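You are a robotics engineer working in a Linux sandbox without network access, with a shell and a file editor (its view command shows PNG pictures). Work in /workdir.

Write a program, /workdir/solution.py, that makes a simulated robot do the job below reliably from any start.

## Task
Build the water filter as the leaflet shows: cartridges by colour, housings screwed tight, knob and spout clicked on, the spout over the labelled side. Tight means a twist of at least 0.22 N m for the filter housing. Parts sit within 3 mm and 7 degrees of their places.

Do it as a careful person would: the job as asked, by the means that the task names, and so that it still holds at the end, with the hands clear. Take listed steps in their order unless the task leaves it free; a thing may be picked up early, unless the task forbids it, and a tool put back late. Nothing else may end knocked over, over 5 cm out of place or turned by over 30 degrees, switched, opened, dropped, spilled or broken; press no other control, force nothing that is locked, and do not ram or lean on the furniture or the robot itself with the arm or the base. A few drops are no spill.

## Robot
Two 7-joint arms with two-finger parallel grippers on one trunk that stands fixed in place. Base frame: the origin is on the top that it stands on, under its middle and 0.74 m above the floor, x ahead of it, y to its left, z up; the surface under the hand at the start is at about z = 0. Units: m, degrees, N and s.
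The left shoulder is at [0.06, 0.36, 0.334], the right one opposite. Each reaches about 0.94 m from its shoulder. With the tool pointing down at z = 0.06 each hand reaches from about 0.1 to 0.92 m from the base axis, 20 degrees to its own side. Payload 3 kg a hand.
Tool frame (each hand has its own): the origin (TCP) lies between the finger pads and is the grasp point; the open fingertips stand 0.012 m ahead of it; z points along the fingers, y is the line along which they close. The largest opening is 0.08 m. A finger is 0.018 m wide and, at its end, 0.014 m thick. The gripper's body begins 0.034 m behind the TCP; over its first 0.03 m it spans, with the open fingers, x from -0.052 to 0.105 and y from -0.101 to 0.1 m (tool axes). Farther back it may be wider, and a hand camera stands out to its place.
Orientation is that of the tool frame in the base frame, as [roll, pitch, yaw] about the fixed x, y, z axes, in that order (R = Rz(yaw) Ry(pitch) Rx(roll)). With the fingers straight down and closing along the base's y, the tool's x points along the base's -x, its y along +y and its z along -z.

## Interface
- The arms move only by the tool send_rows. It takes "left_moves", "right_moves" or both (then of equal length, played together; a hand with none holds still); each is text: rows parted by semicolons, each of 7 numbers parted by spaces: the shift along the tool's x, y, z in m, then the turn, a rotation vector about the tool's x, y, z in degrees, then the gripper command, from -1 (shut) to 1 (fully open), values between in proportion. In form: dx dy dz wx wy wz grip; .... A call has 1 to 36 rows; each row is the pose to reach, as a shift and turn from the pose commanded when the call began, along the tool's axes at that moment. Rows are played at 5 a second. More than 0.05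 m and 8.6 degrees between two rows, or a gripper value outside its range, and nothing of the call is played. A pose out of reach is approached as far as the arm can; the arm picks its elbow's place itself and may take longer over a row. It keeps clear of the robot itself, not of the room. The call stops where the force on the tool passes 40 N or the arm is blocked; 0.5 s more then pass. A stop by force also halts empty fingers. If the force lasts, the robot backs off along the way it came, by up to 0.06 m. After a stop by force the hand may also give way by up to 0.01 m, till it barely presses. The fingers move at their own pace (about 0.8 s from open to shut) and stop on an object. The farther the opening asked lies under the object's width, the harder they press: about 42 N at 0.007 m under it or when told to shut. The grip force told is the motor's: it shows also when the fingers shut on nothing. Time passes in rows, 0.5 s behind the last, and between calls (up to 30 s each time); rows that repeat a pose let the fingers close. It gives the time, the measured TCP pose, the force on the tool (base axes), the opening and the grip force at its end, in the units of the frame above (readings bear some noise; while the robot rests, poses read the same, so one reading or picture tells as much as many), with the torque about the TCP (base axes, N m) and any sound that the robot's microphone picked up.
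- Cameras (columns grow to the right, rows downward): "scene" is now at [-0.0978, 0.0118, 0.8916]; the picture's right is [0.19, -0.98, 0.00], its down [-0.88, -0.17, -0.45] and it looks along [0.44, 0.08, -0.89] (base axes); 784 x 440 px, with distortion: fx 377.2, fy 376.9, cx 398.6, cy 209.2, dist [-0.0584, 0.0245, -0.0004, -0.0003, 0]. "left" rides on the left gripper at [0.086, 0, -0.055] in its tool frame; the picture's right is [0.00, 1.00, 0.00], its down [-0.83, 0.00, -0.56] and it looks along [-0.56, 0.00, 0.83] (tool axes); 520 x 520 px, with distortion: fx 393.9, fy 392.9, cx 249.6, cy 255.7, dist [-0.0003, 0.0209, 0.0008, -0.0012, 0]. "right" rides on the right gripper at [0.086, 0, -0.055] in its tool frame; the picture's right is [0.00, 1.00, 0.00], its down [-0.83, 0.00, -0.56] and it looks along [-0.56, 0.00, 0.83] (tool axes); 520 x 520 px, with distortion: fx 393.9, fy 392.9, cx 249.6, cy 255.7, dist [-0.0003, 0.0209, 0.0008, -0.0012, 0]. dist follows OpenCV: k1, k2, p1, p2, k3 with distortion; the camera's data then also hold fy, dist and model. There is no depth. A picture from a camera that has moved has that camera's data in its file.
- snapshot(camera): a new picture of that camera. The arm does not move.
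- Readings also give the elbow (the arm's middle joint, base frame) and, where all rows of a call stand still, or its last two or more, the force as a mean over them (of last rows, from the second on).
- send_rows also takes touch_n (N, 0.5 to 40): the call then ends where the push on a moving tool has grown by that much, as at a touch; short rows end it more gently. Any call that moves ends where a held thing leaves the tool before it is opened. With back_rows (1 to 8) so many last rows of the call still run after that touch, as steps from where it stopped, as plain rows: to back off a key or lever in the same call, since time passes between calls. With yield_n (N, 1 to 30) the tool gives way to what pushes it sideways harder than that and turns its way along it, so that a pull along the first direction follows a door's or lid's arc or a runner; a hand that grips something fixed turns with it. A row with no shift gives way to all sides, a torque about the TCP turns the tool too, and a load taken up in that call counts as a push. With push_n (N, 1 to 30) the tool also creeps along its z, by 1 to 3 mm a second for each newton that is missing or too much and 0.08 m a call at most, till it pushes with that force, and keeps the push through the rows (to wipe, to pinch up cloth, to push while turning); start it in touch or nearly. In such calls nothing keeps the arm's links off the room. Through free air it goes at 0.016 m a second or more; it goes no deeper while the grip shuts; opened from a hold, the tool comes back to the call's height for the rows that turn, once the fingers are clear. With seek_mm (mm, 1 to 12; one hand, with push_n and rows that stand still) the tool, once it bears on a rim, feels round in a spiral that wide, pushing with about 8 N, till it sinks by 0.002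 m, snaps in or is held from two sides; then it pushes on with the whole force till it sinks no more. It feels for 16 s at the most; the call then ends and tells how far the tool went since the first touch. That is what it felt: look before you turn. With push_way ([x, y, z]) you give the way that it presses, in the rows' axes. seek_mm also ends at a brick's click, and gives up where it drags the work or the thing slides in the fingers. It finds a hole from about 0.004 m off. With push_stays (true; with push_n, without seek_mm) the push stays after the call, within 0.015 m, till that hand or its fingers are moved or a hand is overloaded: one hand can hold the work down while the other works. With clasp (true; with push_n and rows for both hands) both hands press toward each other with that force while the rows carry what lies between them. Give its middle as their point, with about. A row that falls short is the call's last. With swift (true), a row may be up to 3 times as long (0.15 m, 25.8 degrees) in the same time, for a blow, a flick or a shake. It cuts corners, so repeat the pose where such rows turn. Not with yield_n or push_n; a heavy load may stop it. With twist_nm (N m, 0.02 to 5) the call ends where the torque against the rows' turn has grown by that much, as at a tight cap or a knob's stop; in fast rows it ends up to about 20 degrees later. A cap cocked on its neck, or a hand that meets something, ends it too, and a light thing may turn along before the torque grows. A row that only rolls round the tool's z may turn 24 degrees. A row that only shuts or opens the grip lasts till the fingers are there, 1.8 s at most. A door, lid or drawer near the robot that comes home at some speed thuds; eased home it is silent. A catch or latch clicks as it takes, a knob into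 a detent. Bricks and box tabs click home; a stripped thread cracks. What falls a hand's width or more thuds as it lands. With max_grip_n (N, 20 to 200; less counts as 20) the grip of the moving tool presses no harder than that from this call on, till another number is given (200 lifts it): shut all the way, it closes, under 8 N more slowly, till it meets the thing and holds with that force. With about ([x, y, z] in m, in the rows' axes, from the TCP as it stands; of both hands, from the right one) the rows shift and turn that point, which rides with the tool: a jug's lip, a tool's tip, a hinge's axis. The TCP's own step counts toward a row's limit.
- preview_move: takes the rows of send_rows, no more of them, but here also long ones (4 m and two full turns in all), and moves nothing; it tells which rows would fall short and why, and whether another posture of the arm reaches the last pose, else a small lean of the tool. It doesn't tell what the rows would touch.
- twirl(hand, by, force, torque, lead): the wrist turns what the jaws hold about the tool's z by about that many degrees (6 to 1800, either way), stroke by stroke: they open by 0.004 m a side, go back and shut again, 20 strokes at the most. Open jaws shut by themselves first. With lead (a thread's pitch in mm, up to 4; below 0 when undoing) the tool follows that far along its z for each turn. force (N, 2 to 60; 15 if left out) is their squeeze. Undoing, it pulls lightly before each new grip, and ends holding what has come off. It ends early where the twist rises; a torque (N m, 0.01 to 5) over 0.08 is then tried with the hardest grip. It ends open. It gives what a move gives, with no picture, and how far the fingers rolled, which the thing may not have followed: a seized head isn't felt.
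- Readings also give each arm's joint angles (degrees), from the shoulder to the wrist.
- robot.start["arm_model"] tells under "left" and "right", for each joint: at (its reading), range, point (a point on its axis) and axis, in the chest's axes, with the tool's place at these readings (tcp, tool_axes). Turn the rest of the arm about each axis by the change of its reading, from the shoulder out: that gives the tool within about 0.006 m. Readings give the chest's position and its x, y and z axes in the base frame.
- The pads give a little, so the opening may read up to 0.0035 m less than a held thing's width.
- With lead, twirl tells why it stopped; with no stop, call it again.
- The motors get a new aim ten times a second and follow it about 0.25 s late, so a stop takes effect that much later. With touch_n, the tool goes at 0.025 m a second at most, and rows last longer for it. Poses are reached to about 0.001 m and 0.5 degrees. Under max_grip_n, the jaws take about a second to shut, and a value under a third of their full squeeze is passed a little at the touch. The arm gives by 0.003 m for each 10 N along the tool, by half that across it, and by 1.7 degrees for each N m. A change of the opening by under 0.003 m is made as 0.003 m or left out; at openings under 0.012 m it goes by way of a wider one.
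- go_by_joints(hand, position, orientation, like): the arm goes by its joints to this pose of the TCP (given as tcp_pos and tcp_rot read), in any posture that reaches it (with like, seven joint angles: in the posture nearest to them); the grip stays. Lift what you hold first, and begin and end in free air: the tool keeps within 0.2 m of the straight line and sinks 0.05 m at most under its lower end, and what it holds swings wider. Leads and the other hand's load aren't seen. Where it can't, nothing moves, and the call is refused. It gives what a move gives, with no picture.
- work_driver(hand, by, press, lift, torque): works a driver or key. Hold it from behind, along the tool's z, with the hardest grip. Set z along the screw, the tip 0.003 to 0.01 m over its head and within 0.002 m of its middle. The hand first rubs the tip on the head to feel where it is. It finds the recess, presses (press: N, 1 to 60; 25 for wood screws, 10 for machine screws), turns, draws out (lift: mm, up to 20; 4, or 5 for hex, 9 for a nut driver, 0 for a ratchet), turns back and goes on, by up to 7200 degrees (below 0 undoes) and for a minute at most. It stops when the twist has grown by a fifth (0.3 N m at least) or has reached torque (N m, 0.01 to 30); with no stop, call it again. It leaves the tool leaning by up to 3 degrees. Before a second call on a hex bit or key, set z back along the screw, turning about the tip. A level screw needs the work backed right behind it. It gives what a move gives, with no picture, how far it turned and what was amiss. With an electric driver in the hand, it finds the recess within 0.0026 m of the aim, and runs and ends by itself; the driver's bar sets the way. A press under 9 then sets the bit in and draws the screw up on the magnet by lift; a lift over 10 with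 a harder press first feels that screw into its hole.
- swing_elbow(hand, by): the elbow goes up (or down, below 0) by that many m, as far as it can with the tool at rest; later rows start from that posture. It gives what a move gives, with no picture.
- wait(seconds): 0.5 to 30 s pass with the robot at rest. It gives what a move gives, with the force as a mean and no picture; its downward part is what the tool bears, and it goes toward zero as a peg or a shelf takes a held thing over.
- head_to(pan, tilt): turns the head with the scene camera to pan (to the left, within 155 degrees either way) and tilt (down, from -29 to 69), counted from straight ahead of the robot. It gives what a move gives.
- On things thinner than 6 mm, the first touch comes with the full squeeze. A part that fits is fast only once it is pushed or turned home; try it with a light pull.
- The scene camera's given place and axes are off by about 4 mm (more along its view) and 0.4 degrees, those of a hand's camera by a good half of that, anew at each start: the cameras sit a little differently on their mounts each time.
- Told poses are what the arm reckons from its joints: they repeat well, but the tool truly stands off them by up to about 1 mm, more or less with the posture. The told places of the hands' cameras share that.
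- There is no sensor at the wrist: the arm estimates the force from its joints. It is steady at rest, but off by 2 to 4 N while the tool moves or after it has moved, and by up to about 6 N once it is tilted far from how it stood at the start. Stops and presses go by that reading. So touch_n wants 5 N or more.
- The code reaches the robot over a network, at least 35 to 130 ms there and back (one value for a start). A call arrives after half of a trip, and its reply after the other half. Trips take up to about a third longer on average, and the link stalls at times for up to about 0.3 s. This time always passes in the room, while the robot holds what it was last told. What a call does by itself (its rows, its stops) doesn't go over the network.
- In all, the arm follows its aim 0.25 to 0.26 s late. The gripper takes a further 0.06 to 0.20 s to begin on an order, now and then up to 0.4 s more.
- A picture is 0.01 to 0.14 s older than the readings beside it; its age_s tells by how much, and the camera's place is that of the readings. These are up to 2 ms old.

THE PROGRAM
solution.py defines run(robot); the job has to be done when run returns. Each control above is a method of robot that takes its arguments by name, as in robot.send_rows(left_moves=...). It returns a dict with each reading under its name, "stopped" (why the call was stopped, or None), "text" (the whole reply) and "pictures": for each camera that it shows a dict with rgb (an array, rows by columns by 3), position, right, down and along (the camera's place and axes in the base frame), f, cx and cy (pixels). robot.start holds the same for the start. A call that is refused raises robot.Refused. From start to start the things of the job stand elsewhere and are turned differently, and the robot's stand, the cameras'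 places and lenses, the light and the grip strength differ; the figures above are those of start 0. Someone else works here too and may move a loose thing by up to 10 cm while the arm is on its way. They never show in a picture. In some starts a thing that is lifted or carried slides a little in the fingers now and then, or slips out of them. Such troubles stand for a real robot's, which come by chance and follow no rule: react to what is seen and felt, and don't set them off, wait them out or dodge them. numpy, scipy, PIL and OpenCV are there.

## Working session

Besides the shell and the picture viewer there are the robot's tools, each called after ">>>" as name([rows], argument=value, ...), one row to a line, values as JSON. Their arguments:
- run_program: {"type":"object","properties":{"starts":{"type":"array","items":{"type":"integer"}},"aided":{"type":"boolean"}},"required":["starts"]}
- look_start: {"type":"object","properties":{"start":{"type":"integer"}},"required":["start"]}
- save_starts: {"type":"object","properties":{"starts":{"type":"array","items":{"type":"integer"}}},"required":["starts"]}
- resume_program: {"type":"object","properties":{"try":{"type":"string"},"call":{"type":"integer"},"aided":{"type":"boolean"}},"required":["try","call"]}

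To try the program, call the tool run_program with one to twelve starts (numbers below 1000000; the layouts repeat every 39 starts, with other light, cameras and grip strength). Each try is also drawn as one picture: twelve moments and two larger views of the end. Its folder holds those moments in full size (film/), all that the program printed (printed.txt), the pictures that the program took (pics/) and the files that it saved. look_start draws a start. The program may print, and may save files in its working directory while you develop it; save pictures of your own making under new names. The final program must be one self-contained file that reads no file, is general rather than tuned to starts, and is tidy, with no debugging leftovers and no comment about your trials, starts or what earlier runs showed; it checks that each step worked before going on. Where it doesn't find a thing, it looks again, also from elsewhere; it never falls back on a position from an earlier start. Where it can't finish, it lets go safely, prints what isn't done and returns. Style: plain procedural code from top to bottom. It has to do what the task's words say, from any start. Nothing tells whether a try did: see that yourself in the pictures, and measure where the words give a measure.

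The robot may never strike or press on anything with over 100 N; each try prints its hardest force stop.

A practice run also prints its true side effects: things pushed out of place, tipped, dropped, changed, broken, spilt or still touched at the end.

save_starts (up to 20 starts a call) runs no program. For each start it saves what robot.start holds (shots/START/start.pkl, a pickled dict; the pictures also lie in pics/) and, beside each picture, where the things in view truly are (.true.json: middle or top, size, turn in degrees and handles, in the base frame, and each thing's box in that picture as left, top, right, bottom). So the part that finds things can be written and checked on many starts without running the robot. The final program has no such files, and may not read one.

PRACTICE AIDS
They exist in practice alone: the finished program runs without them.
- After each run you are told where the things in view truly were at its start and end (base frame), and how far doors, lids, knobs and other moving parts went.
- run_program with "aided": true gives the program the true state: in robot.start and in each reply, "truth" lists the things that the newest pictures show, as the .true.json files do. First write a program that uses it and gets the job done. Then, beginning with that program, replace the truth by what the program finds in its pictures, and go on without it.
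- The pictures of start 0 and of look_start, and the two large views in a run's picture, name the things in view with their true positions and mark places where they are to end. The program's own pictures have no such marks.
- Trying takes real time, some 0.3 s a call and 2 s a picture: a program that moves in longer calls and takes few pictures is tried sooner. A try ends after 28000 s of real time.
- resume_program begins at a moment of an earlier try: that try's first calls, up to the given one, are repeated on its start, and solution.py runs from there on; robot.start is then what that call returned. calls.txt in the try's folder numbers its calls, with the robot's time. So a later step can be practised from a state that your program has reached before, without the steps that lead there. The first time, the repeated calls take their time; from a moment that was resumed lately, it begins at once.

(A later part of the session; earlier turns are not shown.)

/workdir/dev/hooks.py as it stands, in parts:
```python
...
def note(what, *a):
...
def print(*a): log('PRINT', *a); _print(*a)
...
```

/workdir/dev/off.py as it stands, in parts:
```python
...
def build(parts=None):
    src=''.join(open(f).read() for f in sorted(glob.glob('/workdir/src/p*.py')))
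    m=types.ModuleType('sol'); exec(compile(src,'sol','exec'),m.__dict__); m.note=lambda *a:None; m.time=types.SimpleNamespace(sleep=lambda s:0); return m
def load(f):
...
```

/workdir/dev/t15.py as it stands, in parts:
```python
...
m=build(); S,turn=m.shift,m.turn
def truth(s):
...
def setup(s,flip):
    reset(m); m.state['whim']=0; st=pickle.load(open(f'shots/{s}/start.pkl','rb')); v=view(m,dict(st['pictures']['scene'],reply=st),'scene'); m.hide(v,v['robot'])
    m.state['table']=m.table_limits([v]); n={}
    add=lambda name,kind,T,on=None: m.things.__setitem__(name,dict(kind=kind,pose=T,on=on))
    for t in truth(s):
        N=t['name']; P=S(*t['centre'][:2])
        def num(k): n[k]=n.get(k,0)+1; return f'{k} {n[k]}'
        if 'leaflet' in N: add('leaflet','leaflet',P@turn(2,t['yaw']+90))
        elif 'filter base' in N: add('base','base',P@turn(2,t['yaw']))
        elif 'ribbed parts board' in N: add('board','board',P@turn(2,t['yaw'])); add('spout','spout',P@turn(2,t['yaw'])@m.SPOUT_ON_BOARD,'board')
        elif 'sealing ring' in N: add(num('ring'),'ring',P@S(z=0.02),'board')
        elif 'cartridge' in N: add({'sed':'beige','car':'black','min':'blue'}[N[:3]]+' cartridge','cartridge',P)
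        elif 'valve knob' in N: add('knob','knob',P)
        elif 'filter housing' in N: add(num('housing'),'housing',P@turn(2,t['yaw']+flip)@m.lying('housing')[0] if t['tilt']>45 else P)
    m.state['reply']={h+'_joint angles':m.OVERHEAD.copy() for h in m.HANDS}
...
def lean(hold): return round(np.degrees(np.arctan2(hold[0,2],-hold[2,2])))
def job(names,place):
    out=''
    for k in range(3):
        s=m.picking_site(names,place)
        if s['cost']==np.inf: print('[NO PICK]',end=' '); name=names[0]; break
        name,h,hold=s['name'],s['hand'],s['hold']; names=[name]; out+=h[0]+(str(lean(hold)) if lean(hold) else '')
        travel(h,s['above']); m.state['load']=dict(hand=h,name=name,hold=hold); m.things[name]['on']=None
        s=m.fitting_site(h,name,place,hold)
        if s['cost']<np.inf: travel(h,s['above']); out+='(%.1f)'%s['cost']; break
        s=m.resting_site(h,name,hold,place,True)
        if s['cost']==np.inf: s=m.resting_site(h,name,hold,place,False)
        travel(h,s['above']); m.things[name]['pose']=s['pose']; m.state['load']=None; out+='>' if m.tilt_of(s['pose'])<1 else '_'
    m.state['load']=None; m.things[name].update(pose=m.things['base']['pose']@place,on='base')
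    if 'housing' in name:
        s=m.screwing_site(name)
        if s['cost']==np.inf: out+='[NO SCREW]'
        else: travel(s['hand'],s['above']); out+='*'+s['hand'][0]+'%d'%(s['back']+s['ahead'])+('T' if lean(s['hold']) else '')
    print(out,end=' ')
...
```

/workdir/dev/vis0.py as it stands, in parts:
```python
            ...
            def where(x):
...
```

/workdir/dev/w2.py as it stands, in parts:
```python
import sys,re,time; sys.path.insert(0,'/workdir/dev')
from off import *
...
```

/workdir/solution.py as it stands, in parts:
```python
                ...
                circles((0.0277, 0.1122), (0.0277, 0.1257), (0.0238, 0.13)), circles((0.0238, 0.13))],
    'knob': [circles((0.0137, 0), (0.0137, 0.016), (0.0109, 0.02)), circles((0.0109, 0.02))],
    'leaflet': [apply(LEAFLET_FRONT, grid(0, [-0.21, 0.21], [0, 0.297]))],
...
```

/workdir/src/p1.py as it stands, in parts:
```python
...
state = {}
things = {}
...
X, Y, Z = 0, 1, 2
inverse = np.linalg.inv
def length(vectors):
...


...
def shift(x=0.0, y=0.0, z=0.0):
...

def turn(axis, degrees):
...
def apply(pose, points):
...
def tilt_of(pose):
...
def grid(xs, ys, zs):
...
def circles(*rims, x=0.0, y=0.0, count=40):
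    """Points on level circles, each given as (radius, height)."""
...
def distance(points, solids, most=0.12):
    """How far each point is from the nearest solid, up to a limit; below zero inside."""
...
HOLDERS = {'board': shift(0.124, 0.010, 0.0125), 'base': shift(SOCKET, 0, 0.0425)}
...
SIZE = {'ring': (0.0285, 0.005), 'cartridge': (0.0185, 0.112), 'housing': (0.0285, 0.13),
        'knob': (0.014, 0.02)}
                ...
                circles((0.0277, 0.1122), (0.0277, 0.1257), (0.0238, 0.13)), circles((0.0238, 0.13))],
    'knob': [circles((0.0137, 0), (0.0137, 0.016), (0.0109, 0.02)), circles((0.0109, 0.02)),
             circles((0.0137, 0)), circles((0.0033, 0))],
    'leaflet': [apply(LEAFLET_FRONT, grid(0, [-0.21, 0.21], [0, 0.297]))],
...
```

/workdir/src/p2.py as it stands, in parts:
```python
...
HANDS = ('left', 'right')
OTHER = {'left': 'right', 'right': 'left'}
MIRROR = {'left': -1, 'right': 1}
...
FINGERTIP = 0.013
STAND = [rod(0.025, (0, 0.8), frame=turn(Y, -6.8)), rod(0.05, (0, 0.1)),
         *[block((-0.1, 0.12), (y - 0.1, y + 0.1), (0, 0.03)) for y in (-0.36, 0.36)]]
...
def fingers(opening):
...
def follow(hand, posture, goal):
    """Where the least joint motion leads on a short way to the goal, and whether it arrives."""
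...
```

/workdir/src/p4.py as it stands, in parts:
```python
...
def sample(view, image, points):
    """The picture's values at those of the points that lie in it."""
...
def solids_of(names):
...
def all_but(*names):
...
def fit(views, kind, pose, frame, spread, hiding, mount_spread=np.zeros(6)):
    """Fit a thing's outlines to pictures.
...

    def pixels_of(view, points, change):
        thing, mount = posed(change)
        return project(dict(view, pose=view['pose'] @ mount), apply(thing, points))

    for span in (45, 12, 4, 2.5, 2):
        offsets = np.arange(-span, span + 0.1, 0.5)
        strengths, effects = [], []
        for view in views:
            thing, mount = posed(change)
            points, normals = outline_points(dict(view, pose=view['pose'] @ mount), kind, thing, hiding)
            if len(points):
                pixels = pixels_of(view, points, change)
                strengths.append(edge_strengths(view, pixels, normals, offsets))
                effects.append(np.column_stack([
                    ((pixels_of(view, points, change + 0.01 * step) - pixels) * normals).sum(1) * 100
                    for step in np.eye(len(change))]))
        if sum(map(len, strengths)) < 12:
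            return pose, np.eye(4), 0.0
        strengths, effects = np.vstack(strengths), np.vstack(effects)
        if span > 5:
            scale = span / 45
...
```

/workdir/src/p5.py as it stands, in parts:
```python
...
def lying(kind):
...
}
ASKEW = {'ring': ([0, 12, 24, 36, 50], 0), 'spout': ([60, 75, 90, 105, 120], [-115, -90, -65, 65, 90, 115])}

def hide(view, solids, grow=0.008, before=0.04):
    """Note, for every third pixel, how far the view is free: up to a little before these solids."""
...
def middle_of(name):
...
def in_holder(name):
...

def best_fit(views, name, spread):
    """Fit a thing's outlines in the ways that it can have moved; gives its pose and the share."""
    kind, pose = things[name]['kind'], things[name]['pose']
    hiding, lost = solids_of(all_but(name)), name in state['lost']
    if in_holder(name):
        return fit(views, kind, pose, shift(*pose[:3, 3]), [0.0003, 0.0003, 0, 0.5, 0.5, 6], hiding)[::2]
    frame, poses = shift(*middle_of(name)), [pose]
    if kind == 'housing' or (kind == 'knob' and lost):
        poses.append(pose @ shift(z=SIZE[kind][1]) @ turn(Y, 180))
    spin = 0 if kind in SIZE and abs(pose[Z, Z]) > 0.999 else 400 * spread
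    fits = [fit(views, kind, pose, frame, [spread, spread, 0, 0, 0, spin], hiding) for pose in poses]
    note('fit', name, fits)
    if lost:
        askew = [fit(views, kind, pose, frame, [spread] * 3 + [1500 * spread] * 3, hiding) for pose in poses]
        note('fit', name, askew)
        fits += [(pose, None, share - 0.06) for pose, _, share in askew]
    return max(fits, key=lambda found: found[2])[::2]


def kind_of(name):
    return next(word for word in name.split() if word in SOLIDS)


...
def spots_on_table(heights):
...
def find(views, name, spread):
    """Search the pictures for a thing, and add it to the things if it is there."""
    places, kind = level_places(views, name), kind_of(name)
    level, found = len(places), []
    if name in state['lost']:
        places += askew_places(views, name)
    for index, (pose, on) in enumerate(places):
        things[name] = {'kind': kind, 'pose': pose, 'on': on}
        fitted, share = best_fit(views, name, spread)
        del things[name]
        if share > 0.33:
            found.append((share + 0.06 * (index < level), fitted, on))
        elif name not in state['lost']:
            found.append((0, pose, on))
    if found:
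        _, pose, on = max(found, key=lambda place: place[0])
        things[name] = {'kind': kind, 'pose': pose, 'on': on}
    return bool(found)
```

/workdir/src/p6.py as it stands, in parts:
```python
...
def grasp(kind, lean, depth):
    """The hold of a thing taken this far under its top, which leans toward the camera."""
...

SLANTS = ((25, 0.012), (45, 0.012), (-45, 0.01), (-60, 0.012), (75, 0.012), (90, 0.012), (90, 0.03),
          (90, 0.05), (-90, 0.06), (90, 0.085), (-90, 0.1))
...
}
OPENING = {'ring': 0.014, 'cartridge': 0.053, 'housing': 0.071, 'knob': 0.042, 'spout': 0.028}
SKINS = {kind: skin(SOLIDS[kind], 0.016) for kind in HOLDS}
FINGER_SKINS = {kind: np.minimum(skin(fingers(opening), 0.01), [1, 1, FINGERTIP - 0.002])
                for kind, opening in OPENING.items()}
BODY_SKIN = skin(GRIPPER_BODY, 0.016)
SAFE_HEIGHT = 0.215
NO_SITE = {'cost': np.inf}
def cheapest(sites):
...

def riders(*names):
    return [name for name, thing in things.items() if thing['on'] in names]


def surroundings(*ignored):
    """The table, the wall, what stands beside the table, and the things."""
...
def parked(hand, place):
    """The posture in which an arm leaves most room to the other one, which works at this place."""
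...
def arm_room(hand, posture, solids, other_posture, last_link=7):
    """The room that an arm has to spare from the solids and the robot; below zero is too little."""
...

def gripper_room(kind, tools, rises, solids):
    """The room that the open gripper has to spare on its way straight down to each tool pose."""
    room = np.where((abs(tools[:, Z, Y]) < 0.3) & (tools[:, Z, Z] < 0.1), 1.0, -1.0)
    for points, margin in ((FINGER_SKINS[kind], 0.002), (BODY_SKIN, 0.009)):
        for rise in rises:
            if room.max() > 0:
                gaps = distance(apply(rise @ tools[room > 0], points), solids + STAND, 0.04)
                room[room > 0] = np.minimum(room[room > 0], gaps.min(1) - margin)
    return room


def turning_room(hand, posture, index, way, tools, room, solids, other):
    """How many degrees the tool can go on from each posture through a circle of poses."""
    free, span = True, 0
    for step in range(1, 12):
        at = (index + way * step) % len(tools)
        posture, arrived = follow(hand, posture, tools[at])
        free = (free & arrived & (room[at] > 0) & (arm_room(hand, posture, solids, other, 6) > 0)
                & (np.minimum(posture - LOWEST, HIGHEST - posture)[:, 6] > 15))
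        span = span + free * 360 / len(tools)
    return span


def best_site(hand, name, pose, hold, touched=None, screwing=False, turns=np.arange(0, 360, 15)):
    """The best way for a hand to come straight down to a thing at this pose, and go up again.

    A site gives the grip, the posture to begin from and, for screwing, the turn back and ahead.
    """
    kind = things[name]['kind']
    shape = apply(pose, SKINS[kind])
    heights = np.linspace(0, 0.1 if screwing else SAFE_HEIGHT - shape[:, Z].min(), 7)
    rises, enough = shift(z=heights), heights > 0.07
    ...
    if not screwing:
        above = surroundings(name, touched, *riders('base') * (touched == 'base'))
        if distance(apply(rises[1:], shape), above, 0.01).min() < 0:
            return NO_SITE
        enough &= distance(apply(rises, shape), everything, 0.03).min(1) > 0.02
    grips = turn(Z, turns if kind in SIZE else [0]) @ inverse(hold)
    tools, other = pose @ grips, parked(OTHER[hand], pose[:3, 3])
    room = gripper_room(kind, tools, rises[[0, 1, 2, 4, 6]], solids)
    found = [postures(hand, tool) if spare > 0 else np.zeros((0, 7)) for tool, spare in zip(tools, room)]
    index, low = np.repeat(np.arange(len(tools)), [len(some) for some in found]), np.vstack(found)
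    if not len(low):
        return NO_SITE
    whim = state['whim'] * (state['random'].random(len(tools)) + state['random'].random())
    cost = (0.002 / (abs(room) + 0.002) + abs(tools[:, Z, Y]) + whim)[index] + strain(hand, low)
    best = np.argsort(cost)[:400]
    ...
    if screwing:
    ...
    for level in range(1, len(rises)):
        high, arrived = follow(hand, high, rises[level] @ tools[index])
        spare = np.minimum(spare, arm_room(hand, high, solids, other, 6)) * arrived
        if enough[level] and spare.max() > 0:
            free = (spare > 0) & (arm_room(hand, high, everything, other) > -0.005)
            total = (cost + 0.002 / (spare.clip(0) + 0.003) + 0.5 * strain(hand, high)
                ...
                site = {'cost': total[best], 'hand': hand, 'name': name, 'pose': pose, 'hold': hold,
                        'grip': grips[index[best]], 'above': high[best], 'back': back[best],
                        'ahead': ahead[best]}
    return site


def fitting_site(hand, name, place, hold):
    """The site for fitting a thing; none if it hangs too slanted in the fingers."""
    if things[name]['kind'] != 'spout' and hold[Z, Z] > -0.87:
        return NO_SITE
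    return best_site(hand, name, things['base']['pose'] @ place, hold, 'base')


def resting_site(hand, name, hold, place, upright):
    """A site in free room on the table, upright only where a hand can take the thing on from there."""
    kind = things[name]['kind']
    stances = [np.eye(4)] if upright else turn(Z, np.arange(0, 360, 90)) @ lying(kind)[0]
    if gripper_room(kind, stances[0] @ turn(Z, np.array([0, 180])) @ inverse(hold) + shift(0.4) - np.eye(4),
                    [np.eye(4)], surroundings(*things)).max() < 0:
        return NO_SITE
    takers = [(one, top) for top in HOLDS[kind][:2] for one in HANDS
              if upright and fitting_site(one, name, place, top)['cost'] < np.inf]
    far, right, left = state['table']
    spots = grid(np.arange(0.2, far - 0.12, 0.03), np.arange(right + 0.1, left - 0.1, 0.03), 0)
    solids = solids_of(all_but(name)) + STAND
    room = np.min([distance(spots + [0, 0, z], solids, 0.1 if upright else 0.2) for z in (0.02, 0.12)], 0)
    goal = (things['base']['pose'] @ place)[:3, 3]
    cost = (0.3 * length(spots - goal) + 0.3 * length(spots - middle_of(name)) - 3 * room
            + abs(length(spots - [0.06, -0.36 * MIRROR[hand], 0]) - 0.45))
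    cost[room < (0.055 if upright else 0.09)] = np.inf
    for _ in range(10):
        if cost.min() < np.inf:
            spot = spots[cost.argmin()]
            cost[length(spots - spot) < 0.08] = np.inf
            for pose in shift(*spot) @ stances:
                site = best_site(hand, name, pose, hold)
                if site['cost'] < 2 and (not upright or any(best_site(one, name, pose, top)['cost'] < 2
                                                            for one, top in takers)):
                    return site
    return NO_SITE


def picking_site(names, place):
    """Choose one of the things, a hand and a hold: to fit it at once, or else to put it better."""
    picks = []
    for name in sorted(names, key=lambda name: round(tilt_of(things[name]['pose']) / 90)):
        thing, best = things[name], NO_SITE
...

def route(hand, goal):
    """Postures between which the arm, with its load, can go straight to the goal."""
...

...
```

View /tmp/s.png

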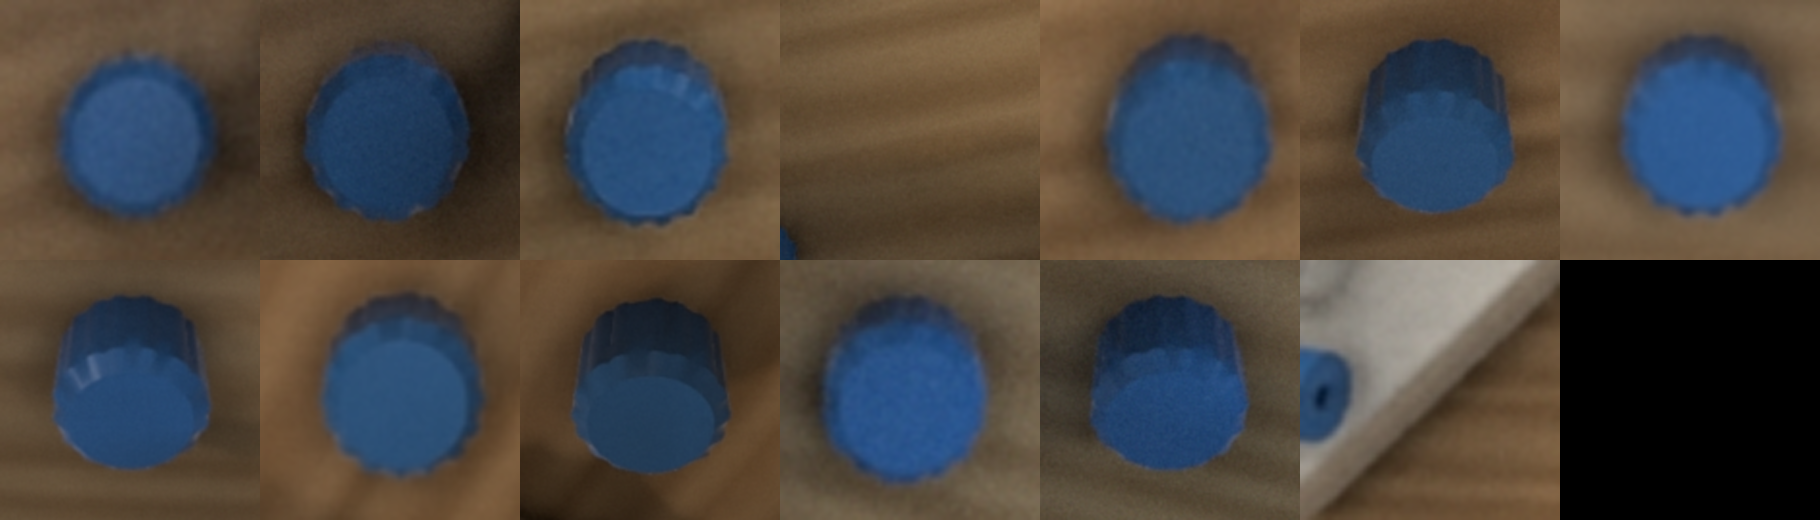

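```bash
cd /workdir && cat > dev/ed.py <<'EOF'
def sub(f,a,b,n=1):
    f='/workdir/src/'+f+'.py'; s=open(f).read(); assert s.count(a)>=1,(f,a); open(f,'w').write(s.replace(a,b) if n==0 else s.replace(a,b,n))
def cut(f,a,b,new):
    f='/workdir/src/'+f+'.py'; s=open(f).read(); i=s.index(a); j=s.index(b,i) if b else len(s); open(f,'w').write(s[:i]+new+s[j:])
EOF
python3 - <<'EOF'
import sys; sys.path.insert(0,'/workdir/dev')
from ed import *
sub('p1',"""circles((0.0109, 0.02)),
             circles((0.0137, 0)), circles((0.0033, 0))],""","""circles((0.0109, 0.02))],""")
cut('p5',"def best_fit(","def kind_of",'''def hole_below(views, pose):
    """Above zero if the pictures show the knob's hole at its underside, below zero if at its top."""
    total, weight = 0, 1
    for view, end in itertools.product(views, (0, 1)):
        face, side = pose @ shift(z=end * SIZE['knob'][1]), 2 * end - 1
        ray = view['pose'][:3, 3] - face[:3, 3]
        facing = max(side * face[:3, Z] @ ray / length(ray) - 0.25, 0) / length(ray)
        light = sample(view, view['maps']['light'], apply(face, circles((0.0012, 0), (0.008, 0), count=8)))
        if len(light) == 16:
            total -= side * facing * (np.clip(light[8:].mean() - light[:8].mean(), 0, 0.3) - 0.15)
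            weight += facing
    return total / weight


def lifted_clear(name, pose):
    """The pose, raised a little if the thing would else stick in what it lies on."""
    shape, solids = apply(pose, SKINS[things[name]['kind']]), surroundings(name)
    rise = next((z for z in np.arange(0, 0.006, 0.001)
                 if distance(shape + [0, 0, z], solids).min() > 0.001), 0)
    return shift(z=rise) @ pose


def best_fit(views, name, spread):
    """Fit a thing's outlines in the ways that it can have moved; gives its pose and the share."""
    kind, pose = things[name]['kind'], things[name]['pose']
    hiding, lost = solids_of(all_but(name)), name in state['lost']
    if in_holder(name):
        return fit(views, kind, pose, shift(*pose[:3, 3]), [0.0003, 0.0003, 0, 0.5, 0.5, 6], hiding)[::2]
    frame, starts, fits = shift(*middle_of(name)), [pose], []
    if kind == 'housing' or (kind == 'knob' and lost):
        starts.append(pose @ shift(z=SIZE[kind][1]) @ turn(Y, 180))
    spin = 0 if kind in SIZE and abs(pose[Z, Z]) > 0.999 else 400 * spread
    for start in starts:
        pose, _, share = fit(views, kind, start, frame, [spread, spread, 0, 0, 0, spin], hiding)
        if lost:
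            askew, _, more = fit(views, kind, start, frame, [spread] * 3 + [1500 * spread] * 3, hiding)
            note('fit', name, [(pose, 0, share), (askew, 0, more)])
            if more > share + LEVEL_BONUS[kind]:
                pose, share = lifted_clear(name, askew), more
        fits.append((share + (hole_below(views, pose) if kind == 'knob' else 0), pose, share))
    note('fit', name, [(f[1], 0, f[2]) for f in fits])
    return max(fits, key=lambda found: found[0])[1:]


''')
sub('p5',"ASKEW = {","LEVEL_BONUS = {'ring': 0.08, 'cartridge': 0.1, 'housing': 0.08, 'knob': 0.1, 'spout': 0}\nASKEW = {")
sub('p5',"found.append((share + 0.06 * (index < level), fitted, on))","found.append((share + LEVEL_BONUS.get(kind, 0) * (index < level), fitted, on))")
sub('p5',"""    for view in views:
        hide(view, view['robot'] + solids_of(things), 0.003, 0)
    spots = spots_on_table(np.arange(0.005, 0.12, 0.012))
    alike = solids_of(other for other in things if things[other]['kind'] == kind)
    spots = spots[distance(spots, alike + STAND) > 0]
""","""    under = [other for other, thing in things.items()
             if other in HOLDERS or (thing['kind'], kind) == ('cartridge', 'housing')]
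    for view in views:
        hide(view, solids_of(under), 0.003, 0)
        hide(view, view['robot'] + solids_of(all_but(*under)), 0.005, 1)
    spots = spots_on_table(np.arange(0.005, 0.12, 0.012))
""")
# ---------------- planner
cut('p6',"SLANTS =","OPENING =",'''def slanted_holds(kind):
    foot = SIZE[kind][1] - 0.012
    return [grasp(kind, *way) for way in (
        (25, 0.012), (-25, 0.012), (45, 0.012), (-45, 0.01), (-60, 0.012), (75, 0.012), (90, 0.012), (90, 0.03),
        (90, 0.05), (-90, 0.06), (90, 0.085), (-90, 0.1), (-105, foot), (120, foot), (135, foot))]


HOLDS = {
    'ring': [shift(0, side * 0.026, FINGERTIP) @ turn(X, 180) for side in (1, -1)],
    'cartridge': [grasp('cartridge', 0, 0.015), *slanted_holds('cartridge')],
    'housing': [grasp('housing', 0, 0.011), *slanted_holds('housing')],
    'knob': [grasp('knob', *way) for way in ((0, 0.003), (20, 0.003), (-20, 0.003), (35, 0.003), (-45, 0.007),
                                             (70, 0.008), (90, 0.01), (160, 0.016), (180, 0.017))],
    'spout': [*[turn(Z, yaw) @ turn(Y, 180) @ shift(-0.003, 0, -0.138) for yaw in (0, 180)],
              *[shift(z=0.0065) @ turn(Y, 90) @ turn(Z, side) @ shift(z=-height)
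                for height in (0.085, 0.065) for side in (90, -90)]],
}
''')
cut('p6',"def gripper_room(","def turning_room",'''def gripper_room(kind, tools, path, solids, finger_solids):
    """The room that the open gripper has to spare along a path of shifts from each tool pose."""
    room = np.where((abs(tools[:, Z, Y]) < 0.3) & (tools[:, Z, Z] < 0.1), 1.0, -1.0)
    for points, near, margin in ((FINGER_SKINS[kind], finger_solids, 0.002), (BODY_SKIN, solids, 0.009)):
        for offset in path:
            if room.max() > 0:
                gaps = distance(apply(tools[room > 0], points) + offset, near + STAND, 0.04)
                room[room > 0] = np.minimum(room[room > 0], gaps.min(1) - margin)
    return room


''')
cut('p6',"def best_site(","    found = [postures",'''def best_site(hand, name, pose, hold, screwing=False, turns=np.arange(0, 360, 15), aside=np.zeros(3),
              on_base=False):
    """The best way for a hand to come straight down to a thing at this pose, and go up again.

    A site gives the grip, the posture to begin from, how far the thing is drawn aside before it is
    lifted and, for screwing, the turn back and ahead.
    """
    kind = things[name]['kind']
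    shape, solids = apply(pose, SKINS[kind]), surroundings(name)
    heights = np.linspace(0, 0.1 if screwing else SAFE_HEIGHT - shape[:, Z].min(), 7)
    rises, enough = grid(0, 0, heights), heights > 0.07
    way_out = np.vstack([rises[1:] + aside, *[part * aside + [0, 0, 0.006] for part in (0.5, 1) if aside.any()]])
    if not screwing:
        above = surroundings(name, *['base', *riders('base')] * on_base)
        if distance(shape + way_out[:, None], above, 0.01).min() < 0.003:
            return NO_SITE
        enough &= distance(shape + rises[:, None], solids, 0.03).min(1) > 0.02
    grips = turn(Z, turns if kind in SIZE else [0]) @ inverse(hold)
    tools, other = pose @ grips, parked(OTHER[hand], pose[:3, 3])
    room = gripper_room(kind, tools, [*rises[[0, 1, 2, 4, 6]], *way_out[:len(way_out) * aside.any()]], solids,
                        surroundings(name, *['base'] * on_base))
''')
sub('p6',"follow(hand, high, rises[level] @ tools[index])","follow(hand, high, shift(*rises[level]) @ tools[index])")
sub('p6',"arm_room(hand, high, everything, other) > -0.005","arm_room(hand, high, solids, other) > -0.005")
sub('p6',"""'back': back[best],
                        'ahead': ahead[best]}""","""'aside': aside,
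                        'back': back[best], 'ahead': ahead[best]}""")
cut('p6',"def fitting_site(","def route(",'''def fitting_site(hand, name, place, hold):
    """The site for fitting a thing; none if it hangs too slanted in the fingers."""
    if hold[Z, Z] > (-0.3 if name == 'knob' else -0.87):
        return NO_SITE
    return best_site(hand, name, things['base']['pose'] @ place, hold, on_base=True)


def holder_site(hand, hold):
    """A site for standing the spout loosely in a holder from which a hand can take it by its arch."""
    sites = []
    for holder, yaw in itertools.product([name for name in HOLDERS if name in things], range(0, 360, 15)):
        pose = things[holder]['pose'] @ HOLDERS[holder] @ turn(Z, yaw)
        site = best_site(hand, 'spout', pose, hold)
        if site['cost'] < 2 and any(best_site(one, 'spout', pose, top)['cost'] < 1.5
                                    for top in HOLDS['spout'][:2] for one in HANDS):
            sites.append(dict(site, holder=holder, place=HOLDERS[holder] @ turn(Z, yaw)))
    return cheapest(sites)


def resting_stances(kind, upright):
    """The ways to put a thing down; a knob may be let go slanted, and tips over by itself."""
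    if kind == 'knob':
        tipping = shift(z=0.026) @ turn(Y, 22 if upright else 112) @ shift(z=-0.01)
        return np.array([np.eye(4)] * upright + list(turn(Z, np.arange(0, 360, 90)) @ tipping))
    if kind == 'spout':
        return turn(Z, np.arange(0, 360, 45))[:, None] @ shift(z=0.009) @ turn(X, np.array([90, -90])) @ shift(z=-0.08)
    return np.eye(4)[None] if upright else turn(Z, np.arange(0, 360, 90)) @ lying(kind)[0]


def resting_site(hand, name, hold, place, upright):
    """A site in free room on the table, upright only where a hand can take the thing on from there."""
    kind = things[name]['kind']
    if kind == 'spout' and upright:
        return holder_site(hand, hold)
    table = surroundings(*things)
    stances = [stance for stance in resting_stances(kind, upright).reshape(-1, 4, 4) if gripper_room(
        kind, stance @ turn(Z, np.array([0, 180])) @ inverse(hold), [[0.4, 0, 0]], table, table).max() > 0]
    takers = [(one, top) for top in HOLDS[kind][:2] for one in HANDS
              if stances and upright and fitting_site(one, name, place, top)['cost'] < np.inf]
    far, right, left = state['table']
    spots = grid(np.arange(0.2, far - 0.12, 0.03), np.arange(right + 0.1, left - 0.1, 0.03), 0)
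    solids = solids_of(all_but(name)) + STAND
    room = np.min([distance(spots + [0, 0, z], solids, 0.1 if upright else 0.2) for z in (0.02, 0.12)], 0)
    goal = (things['base']['pose'] @ place)[:3, 3]
    cost = (0.3 * length(spots - goal) + 0.3 * length(spots - middle_of(name)) - 3 * room
            + abs(length(spots - [0.06, -0.36 * MIRROR[hand], 0]) - 0.45))
    cost[room < (0.055 if upright else 0.09)] = np.inf
    for _ in range(10):
        if cost.min() < np.inf:
            spot = spots[cost.argmin()]
            cost[length(spots - spot) < 0.08] = np.inf
            for stance in stances:
                site = best_site(hand, name, shift(*spot) @ stance, hold)
                if site['cost'] < 2 and (not upright or any(best_site(one, name, shift(*spot), top)['cost'] < 1.5
                                                            for one, top in takers)):
                    return site
    return NO_SITE


def picking_site(names, place):
    """Choose one of the things, a hand and a hold: to fit it at once, or else to put it better."""
    for asides in (np.zeros((1, 3)), circles((0.035, 0), (0.07, 0), count=8)):
        picks, best = [], NO_SITE
        for name in sorted(names, key=lambda name: round(tilt_of(things[name]['pose']) / 90)):
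            for hold, hand in itertools.product(HOLDS[things[name]['kind']], HANDS):
                if best['cost'] > 1.2 or best['hold'] is hold:
                    site = first_site(best_site(hand, name, things[name]['pose'], hold, aside=aside)
                                      for aside in asides)
                    if site['cost'] < np.inf:
                        picks.append(site)
                        more = fitting_site(hand, name, place, hold)['cost'] + 3 * (1 + hold[Z, Z])
                        best = cheapest([best, dict(site, cost=site['cost'] + more, easy=site['cost'] < 1.6)])
            if best.get('easy'):
                return best
        for upright, site in itertools.product((True, False), sorted(picks, key=lambda site: site['cost'])):
            if upright or (best is NO_SITE and tilt_of(site['pose']) > 45):
                if resting_site(site['hand'], site['name'], site['hold'], place, upright)['cost'] < np.inf:
                    return site
        if best is not NO_SITE:
            return best
    return NO_SITE


def screwing_site(name):
    site = NO_SITE
    for hold in HOLDS['housing'][:3]:
        if site['cost'] > 1.8:
            site = cheapest([site] + [best_site(hand, name, things[name]['pose'], hold, True, on_base=True)
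                                      for hand in HANDS])
    return site


''')
sub('p6',"def riders(",'''def first_site(sites):
    return next((site for site in sites if site['cost'] < np.inf), NO_SITE)


def riders(''')
EOF
cat > dev/truth.py <<'EOF'
# true lying-housing poses of the 39 layouts, from the start pictures
import sys,json; sys.path.insert(0,'dev')
from t15 import *
out={}
for s in range(39):
    setup(s,0); st=pickle.load(open(f'shots/{s}/start.pkl','rb')); v=view(m,dict(st['pictures']['scene'],reply=st),'scene')
    B=m.things['base']['pose']; v['pose']=v['pose']@m.fit([v],'base',B,B,np.zeros(6),[],[.003,.003,.004,.4,.4,.4])[1]; out[s]=[]
    for t in truth(s):
        if 'filter housing' in t['name'] and t['tilt']>45:
            P=S(*t['centre'][:2]); sh=[max(m.fit([v],'housing',P@turn(2,t['yaw']+a+f)@m.lying('housing')[0],P,[.002,.002,0,0,0,1],[])[2] for f in (0,180)) for a in (0,90)]
            out[s].append(90*int(np.argmax(sh)) if max(sh)>0.3 else 90*(t['foot_top_z'][0]<-0.005))
            if (out[s][-1]==90)!=(t['foot_top_z'][0]<-0.005) or max(sh)<.3: print(s,np.round(sh,2),t['foot_top_z'],end='; ')
json.dump(out,open('dev/yaws.json','w'))
EOF
python3 dev/truth.py; python3 - <<'EOF'
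s=open('/workdir/dev/t15.py').read()
s=s.replace("P@turn(2,t['yaw']+flip)@","P@turn(2,t['yaw']+flip+Y.pop(0))@").replace("; n={}\n","; n={}; Y=json.load(open('dev/yaws.json'))[str(s)]\n")
s=s.replace("out+=h[0]+(str(lean(hold)) if lean(hold) else '')","out+=h[0]+(str(lean(hold)) if lean(hold) else '')+'A'*bool(s['aside'].any())")
open('/workdir/dev/t15.py','w').write(s)
EOF
export OMP_NUM_THREADS=1; (timeout 470 python3 dev/t15.py 0 6 11 20 23 31 38 30 32 33 34 35 36 37 > /tmp/a.txt 2>&1 &) ; timeout 470 python3 dev/t15.py 180 6 11 20 23 31 38 30 32 33 34 35 36 37 > /tmp/b.txt 2>&1; sleep 8; cat /tmp/a.txt /tmp/b.txt
```

```text
Traceback (most recent call last):
  File "/workdir/dev/t15.py", line 53, in <module>
    setup(s,int(sys.argv[1])); t0=time.time(); print(s,end=': '); legs.clear()
    ~~~~~^^^^^^^^^^^^^^^^^^^^
  File "/workdir/dev/t15.py", line 12, in setup
    m.state['table']=m.table_limits([v]); n={}; Y=json.load(open('dev/yaws.json'))[str(s)]
                                                            ~~~~^^^^^^^^^^^^^^^^^
FileNotFoundError: [Errno 2] No such file or directory: 'dev/yaws.json'
Traceback (most recent call last):
  File "/workdir/dev/t15.py", line 53, in <module>
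    setup(s,int(sys.argv[1])); t0=time.time(); print(s,end=': '); legs.clear()
    ~~~~~^^^^^^^^^^^^^^^^^^^^
  File "/workdir/dev/t15.py", line 12, in setup
    m.state['table']=m.table_limits([v]); n={}; Y=json.load(open('dev/yaws.json'))[str(s)]
                                                            ~~~~^^^^^^^^^^^^^^^^^
FileNotFoundError: [Errno 2] No such file or directory: 'dev/yaws.json'Traceback (most recent call last):
  File "/workdir/dev/truth.py", line 6, in <module>
    setup(s,0); st=pickle.load(open(f'shots/{s}/start.pkl','rb')); v=view(m,dict(st['pictures']['scene'],reply=st),'scene')
    ~~~~~^^^^^
  File "/workdir/dev/t15.py", line 19, in setup
    elif 'ribbed parts board' in N: add('board','board',P@turn(2,t['yaw'])); add('spout','spout',P@turn(2,t['yaw'])@m.SPOUT_ON_BOARD,'board')
                                                                                                                    ^^^^^^^^^^^^^^^^
AttributeError: module 'sol' has no attribute 'SPOUT_ON_BOARD'. Did you mean: 'RINGS_ON_BOARD'?
```

```bash
cd /workdir && sed -i "s/@m.SPOUT_ON_BOARD/@m.HOLDERS['board']@turn(1,3)/" dev/t15.py && python3 -c "
import json; json.dump({s:[0,0,0] for s in range(39)},open('dev/yaws.json','w'))" && python3 dev/truth.py; echo
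export OMP_NUM_THREADS=1; (timeout 470 python3 dev/t15.py 0 6 11 20 23 31 38 30 32 33 34 35 36 37 > /tmp/a.txt 2>&1 &) ; timeout 470 python3 dev/t15.py 180 6 11 20 23 31 38 30 32 33 34 35 36 37 > /tmp/b.txt 2>&1; sleep 8; cat /tmp/a.txt /tmp/b.txt
```

```text
0 [0.19 0.81] [-0.005, 0.062]; 8 [0.16 0.68] [-0.004, 0.061]; 13 [0.1  0.69] [-0.002, 0.059]; 26 [0. 0.] [0.0, 0.057]; 35 [0.26 0.87] [-0.004, 0.06]; 
6: l(0.3) l(0.3) l(0.3) | r(0.2) l25(0.2) r(0.3) | r-60>l(0.3)*l300 l90>l(0.2)*l300 r90>r(0.3)*r300 | l20(0.3) l(0.5) legs 42 42 t 11
11: l(0.4) l(0.3) l(0.3) | r-25(0.3) l(0.3) r(0.2) | r-60>r25(0.3)*l300 r90>r(0.3)*l285 l90>l(0.3)*l285 | r(0.3) l(0.4) legs 45 45 t 11
20: r(0.4) r(0.3) r(0.3) | r(0.3) l(0.3) l(0.2) | r-60>r(0.3)*r315 r90>r(0.3)*r285 r-60A>r(0.3)*r285 | l(0.3) l(0.3) legs 40 40 t 9
23: l(0.3) l(0.3) l(0.3) | r(0.2) l(0.2) r(0.2) | r(0.2)*r300 r-60>r(0.2)*r285 TROUBLE the arm has no free waylegs 27 28 t 13
31: l(0.3) l(0.3) l(0.3) | r(0.3) l25(0.2) r(0.2) | r90>r(0.3)*l285 r-45>r(0.2)*r300 r-60>r(0.2)*r270 | r(0.3) r(0.4) legs 41 43 t 12
38: l(0.4) l(0.3) l(0.3) | l(0.2) r(0.2) l(0.2) | r(0.3)*r285 r-45>r(0.3)*l285 r90A>r(0.5)*l285 | l(0.3) l(0.3) legs 40 40 t 9
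30: l(0.4) l(0.3) l(0.3) | l25(0.2) l(0.3) r(0.2) | r90>r(0.3)*r315 r90>r(0.3)*r300 l90>l(0.2)*l285 | l(0.3) l(0.3) legs 36 38 t 12
32: l(0.4) l(0.3) l(0.3) | l(0.2) l(0.2) r(0.2) | r-60>r(0.3)*r300 r90>r(0.3)*r285 r135_r-60>r(0.2)*r285 | l(0.3) l(0.3) legs 36 37 t 14
33: l(0.4) l(0.3) l(0.3) | l25(0.2) l(0.3) r(0.3) | r90>r(0.3)*r300 r-60>l(0.3)*l315 l90>r(0.3)*r285 | l(0.2) l(0.3) legs 39 39 t 11
34: l(0.4) l(0.3) l(0.3) | r(0.2) l(0.2) r(0.2) | r90>r(0.3)*r285 r-60>r(0.3)*r285 r-60>r(0.3)*r300 | l(0.3) l(0.3) legs 37 37 t 12
35: l(0.3) l(0.3) r(0.3) | r(0.2) r(0.2) r(0.2) | r90>r(0.3)*r285 l90>l(0.4)*r285 r90>r(0.2)*r300 | r(0.4) r(0.4) legs 43 43 t 10
36: l(0.4) l(0.4) l(0.4) | r25(0.3) l(0.5) r(0.5) | l(0.5)*l315 r-60>r(0.3)*r315 r-60>r(0.4)*l315 | r(0.3) r(0.4) legs 45 48 t 11
37: r(0.3) r(0.3) r(0.3) | r(0.2) l(0.3) r(0.2) | l25(0.3)*r285 l75>l(0.3)*l300 r90>r(0.3)*r300 | l(0.3) l(0.3) legs 42 44 t 11
6: l(0.3) l(0.3) l(0.3) | r(0.2) l25(0.2) r(0.3) | r-60>r(0.3)*r285 l90>l(0.2)*l300 r120_r-60>r(0.3)*r300 | l20(0.3) l(0.5) legs 44 44 t 11
11: l(0.4) l(0.3) l(0.3) | r-25(0.3) l(0.3) r(0.2) | r-60>r25(0.3)*l300 l90>l(0.3)*l285 l-90_l90>l(0.3)*l285 | r(0.3) l(0.4) legs 46 47 t 13
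20: r(0.4) r(0.3) r(0.3) | r(0.3) l(0.3) l(0.2) | r90>r(0.3)*r315 l90>l(0.3)*r300 r120A_r-60>r(0.3)*r285 | l(0.3) l(0.3) legs 44 45 t 14
23: l(0.3) l(0.3) l(0.3) | r(0.2) l(0.2) r(0.2) | r(0.2)*r300 l90>l(0.3)*l285 l90>l(0.3)*l300 | l-20(1.0) r(0.4) legs 41 43 t 12
31: l(0.3) l(0.3) l(0.3) | r(0.3) l25(0.2) r(0.2) | r75>r(0.3)*l285 r90>r(0.2)*r300 r135_r90>r(0.2)*r285 | r(0.3) r(0.4) legs 43 45 t 12
38: l(0.4) l(0.3) l(0.3) | l(0.2) r(0.2) l(0.2) | r(0.3)*r285 l90>r(0.2)*r300 r-90A_r-60>r(0.5)*l285 | l(0.3) l(0.3) legs 43 43 t 8
30: l(0.4) l(0.3) l(0.3) | l25(0.2) l(0.3) r(0.2) | r-60>r(0.3)*r315 r-90_r90>r(0.3)*l300 r-90_r90>r(0.2)*r285 | l(0.3) l(0.3) legs 41 42 t 10
32: l(0.4) l(0.3) l(0.3) | l(0.2) l(0.2) r(0.2) | r90>r(0.3)*r300 r-60>r(0.3)*r285 r-45>r(0.2)*r285 | l(0.3) l(0.3) legs 34 35 t 11
33: l(0.4) l(0.3) l(0.3) | l25(0.2) l(0.3) r(0.3) | l90>r(0.3)*r300 r90>r(0.2)*r285 l90>r(0.3)*r285 | l(0.2) l(0.3) legs 40 40 t 12
34: l(0.4) l(0.3) l(0.3) | r(0.2) l(0.2) r(0.2) | r90>r(0.3)*r285 l90>r(0.2)*r285 r90>r(0.3)*r300 | l(0.3) l(0.3) legs 40 40 t 12
35: l(0.3) l(0.3) r(0.3) | r(0.2) r(0.2) r(0.2) | r-60>r(0.3)*r285 l-60>r(0.3)*r270 r-60>r(0.2)*r300 | r(0.4) r(0.4) legs 42 43 t 10
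36: l(0.4) l(0.4) l(0.4) | r25(0.3) l(0.5) r(0.5) | l(0.5)*l315 r90>r(0.3)*r315 l90>r(0.3)*l315 | r(0.3) r(0.4) legs 48 51 t 11
37: r(0.3) r(0.3) r(0.3) | r(0.2) l(0.3) r(0.2) | l25(0.3)*r285 r75>r(0.3)*r285 r90>r(0.3)*r300 | l(0.3) l(0.3) legs 40 40 t 9
```

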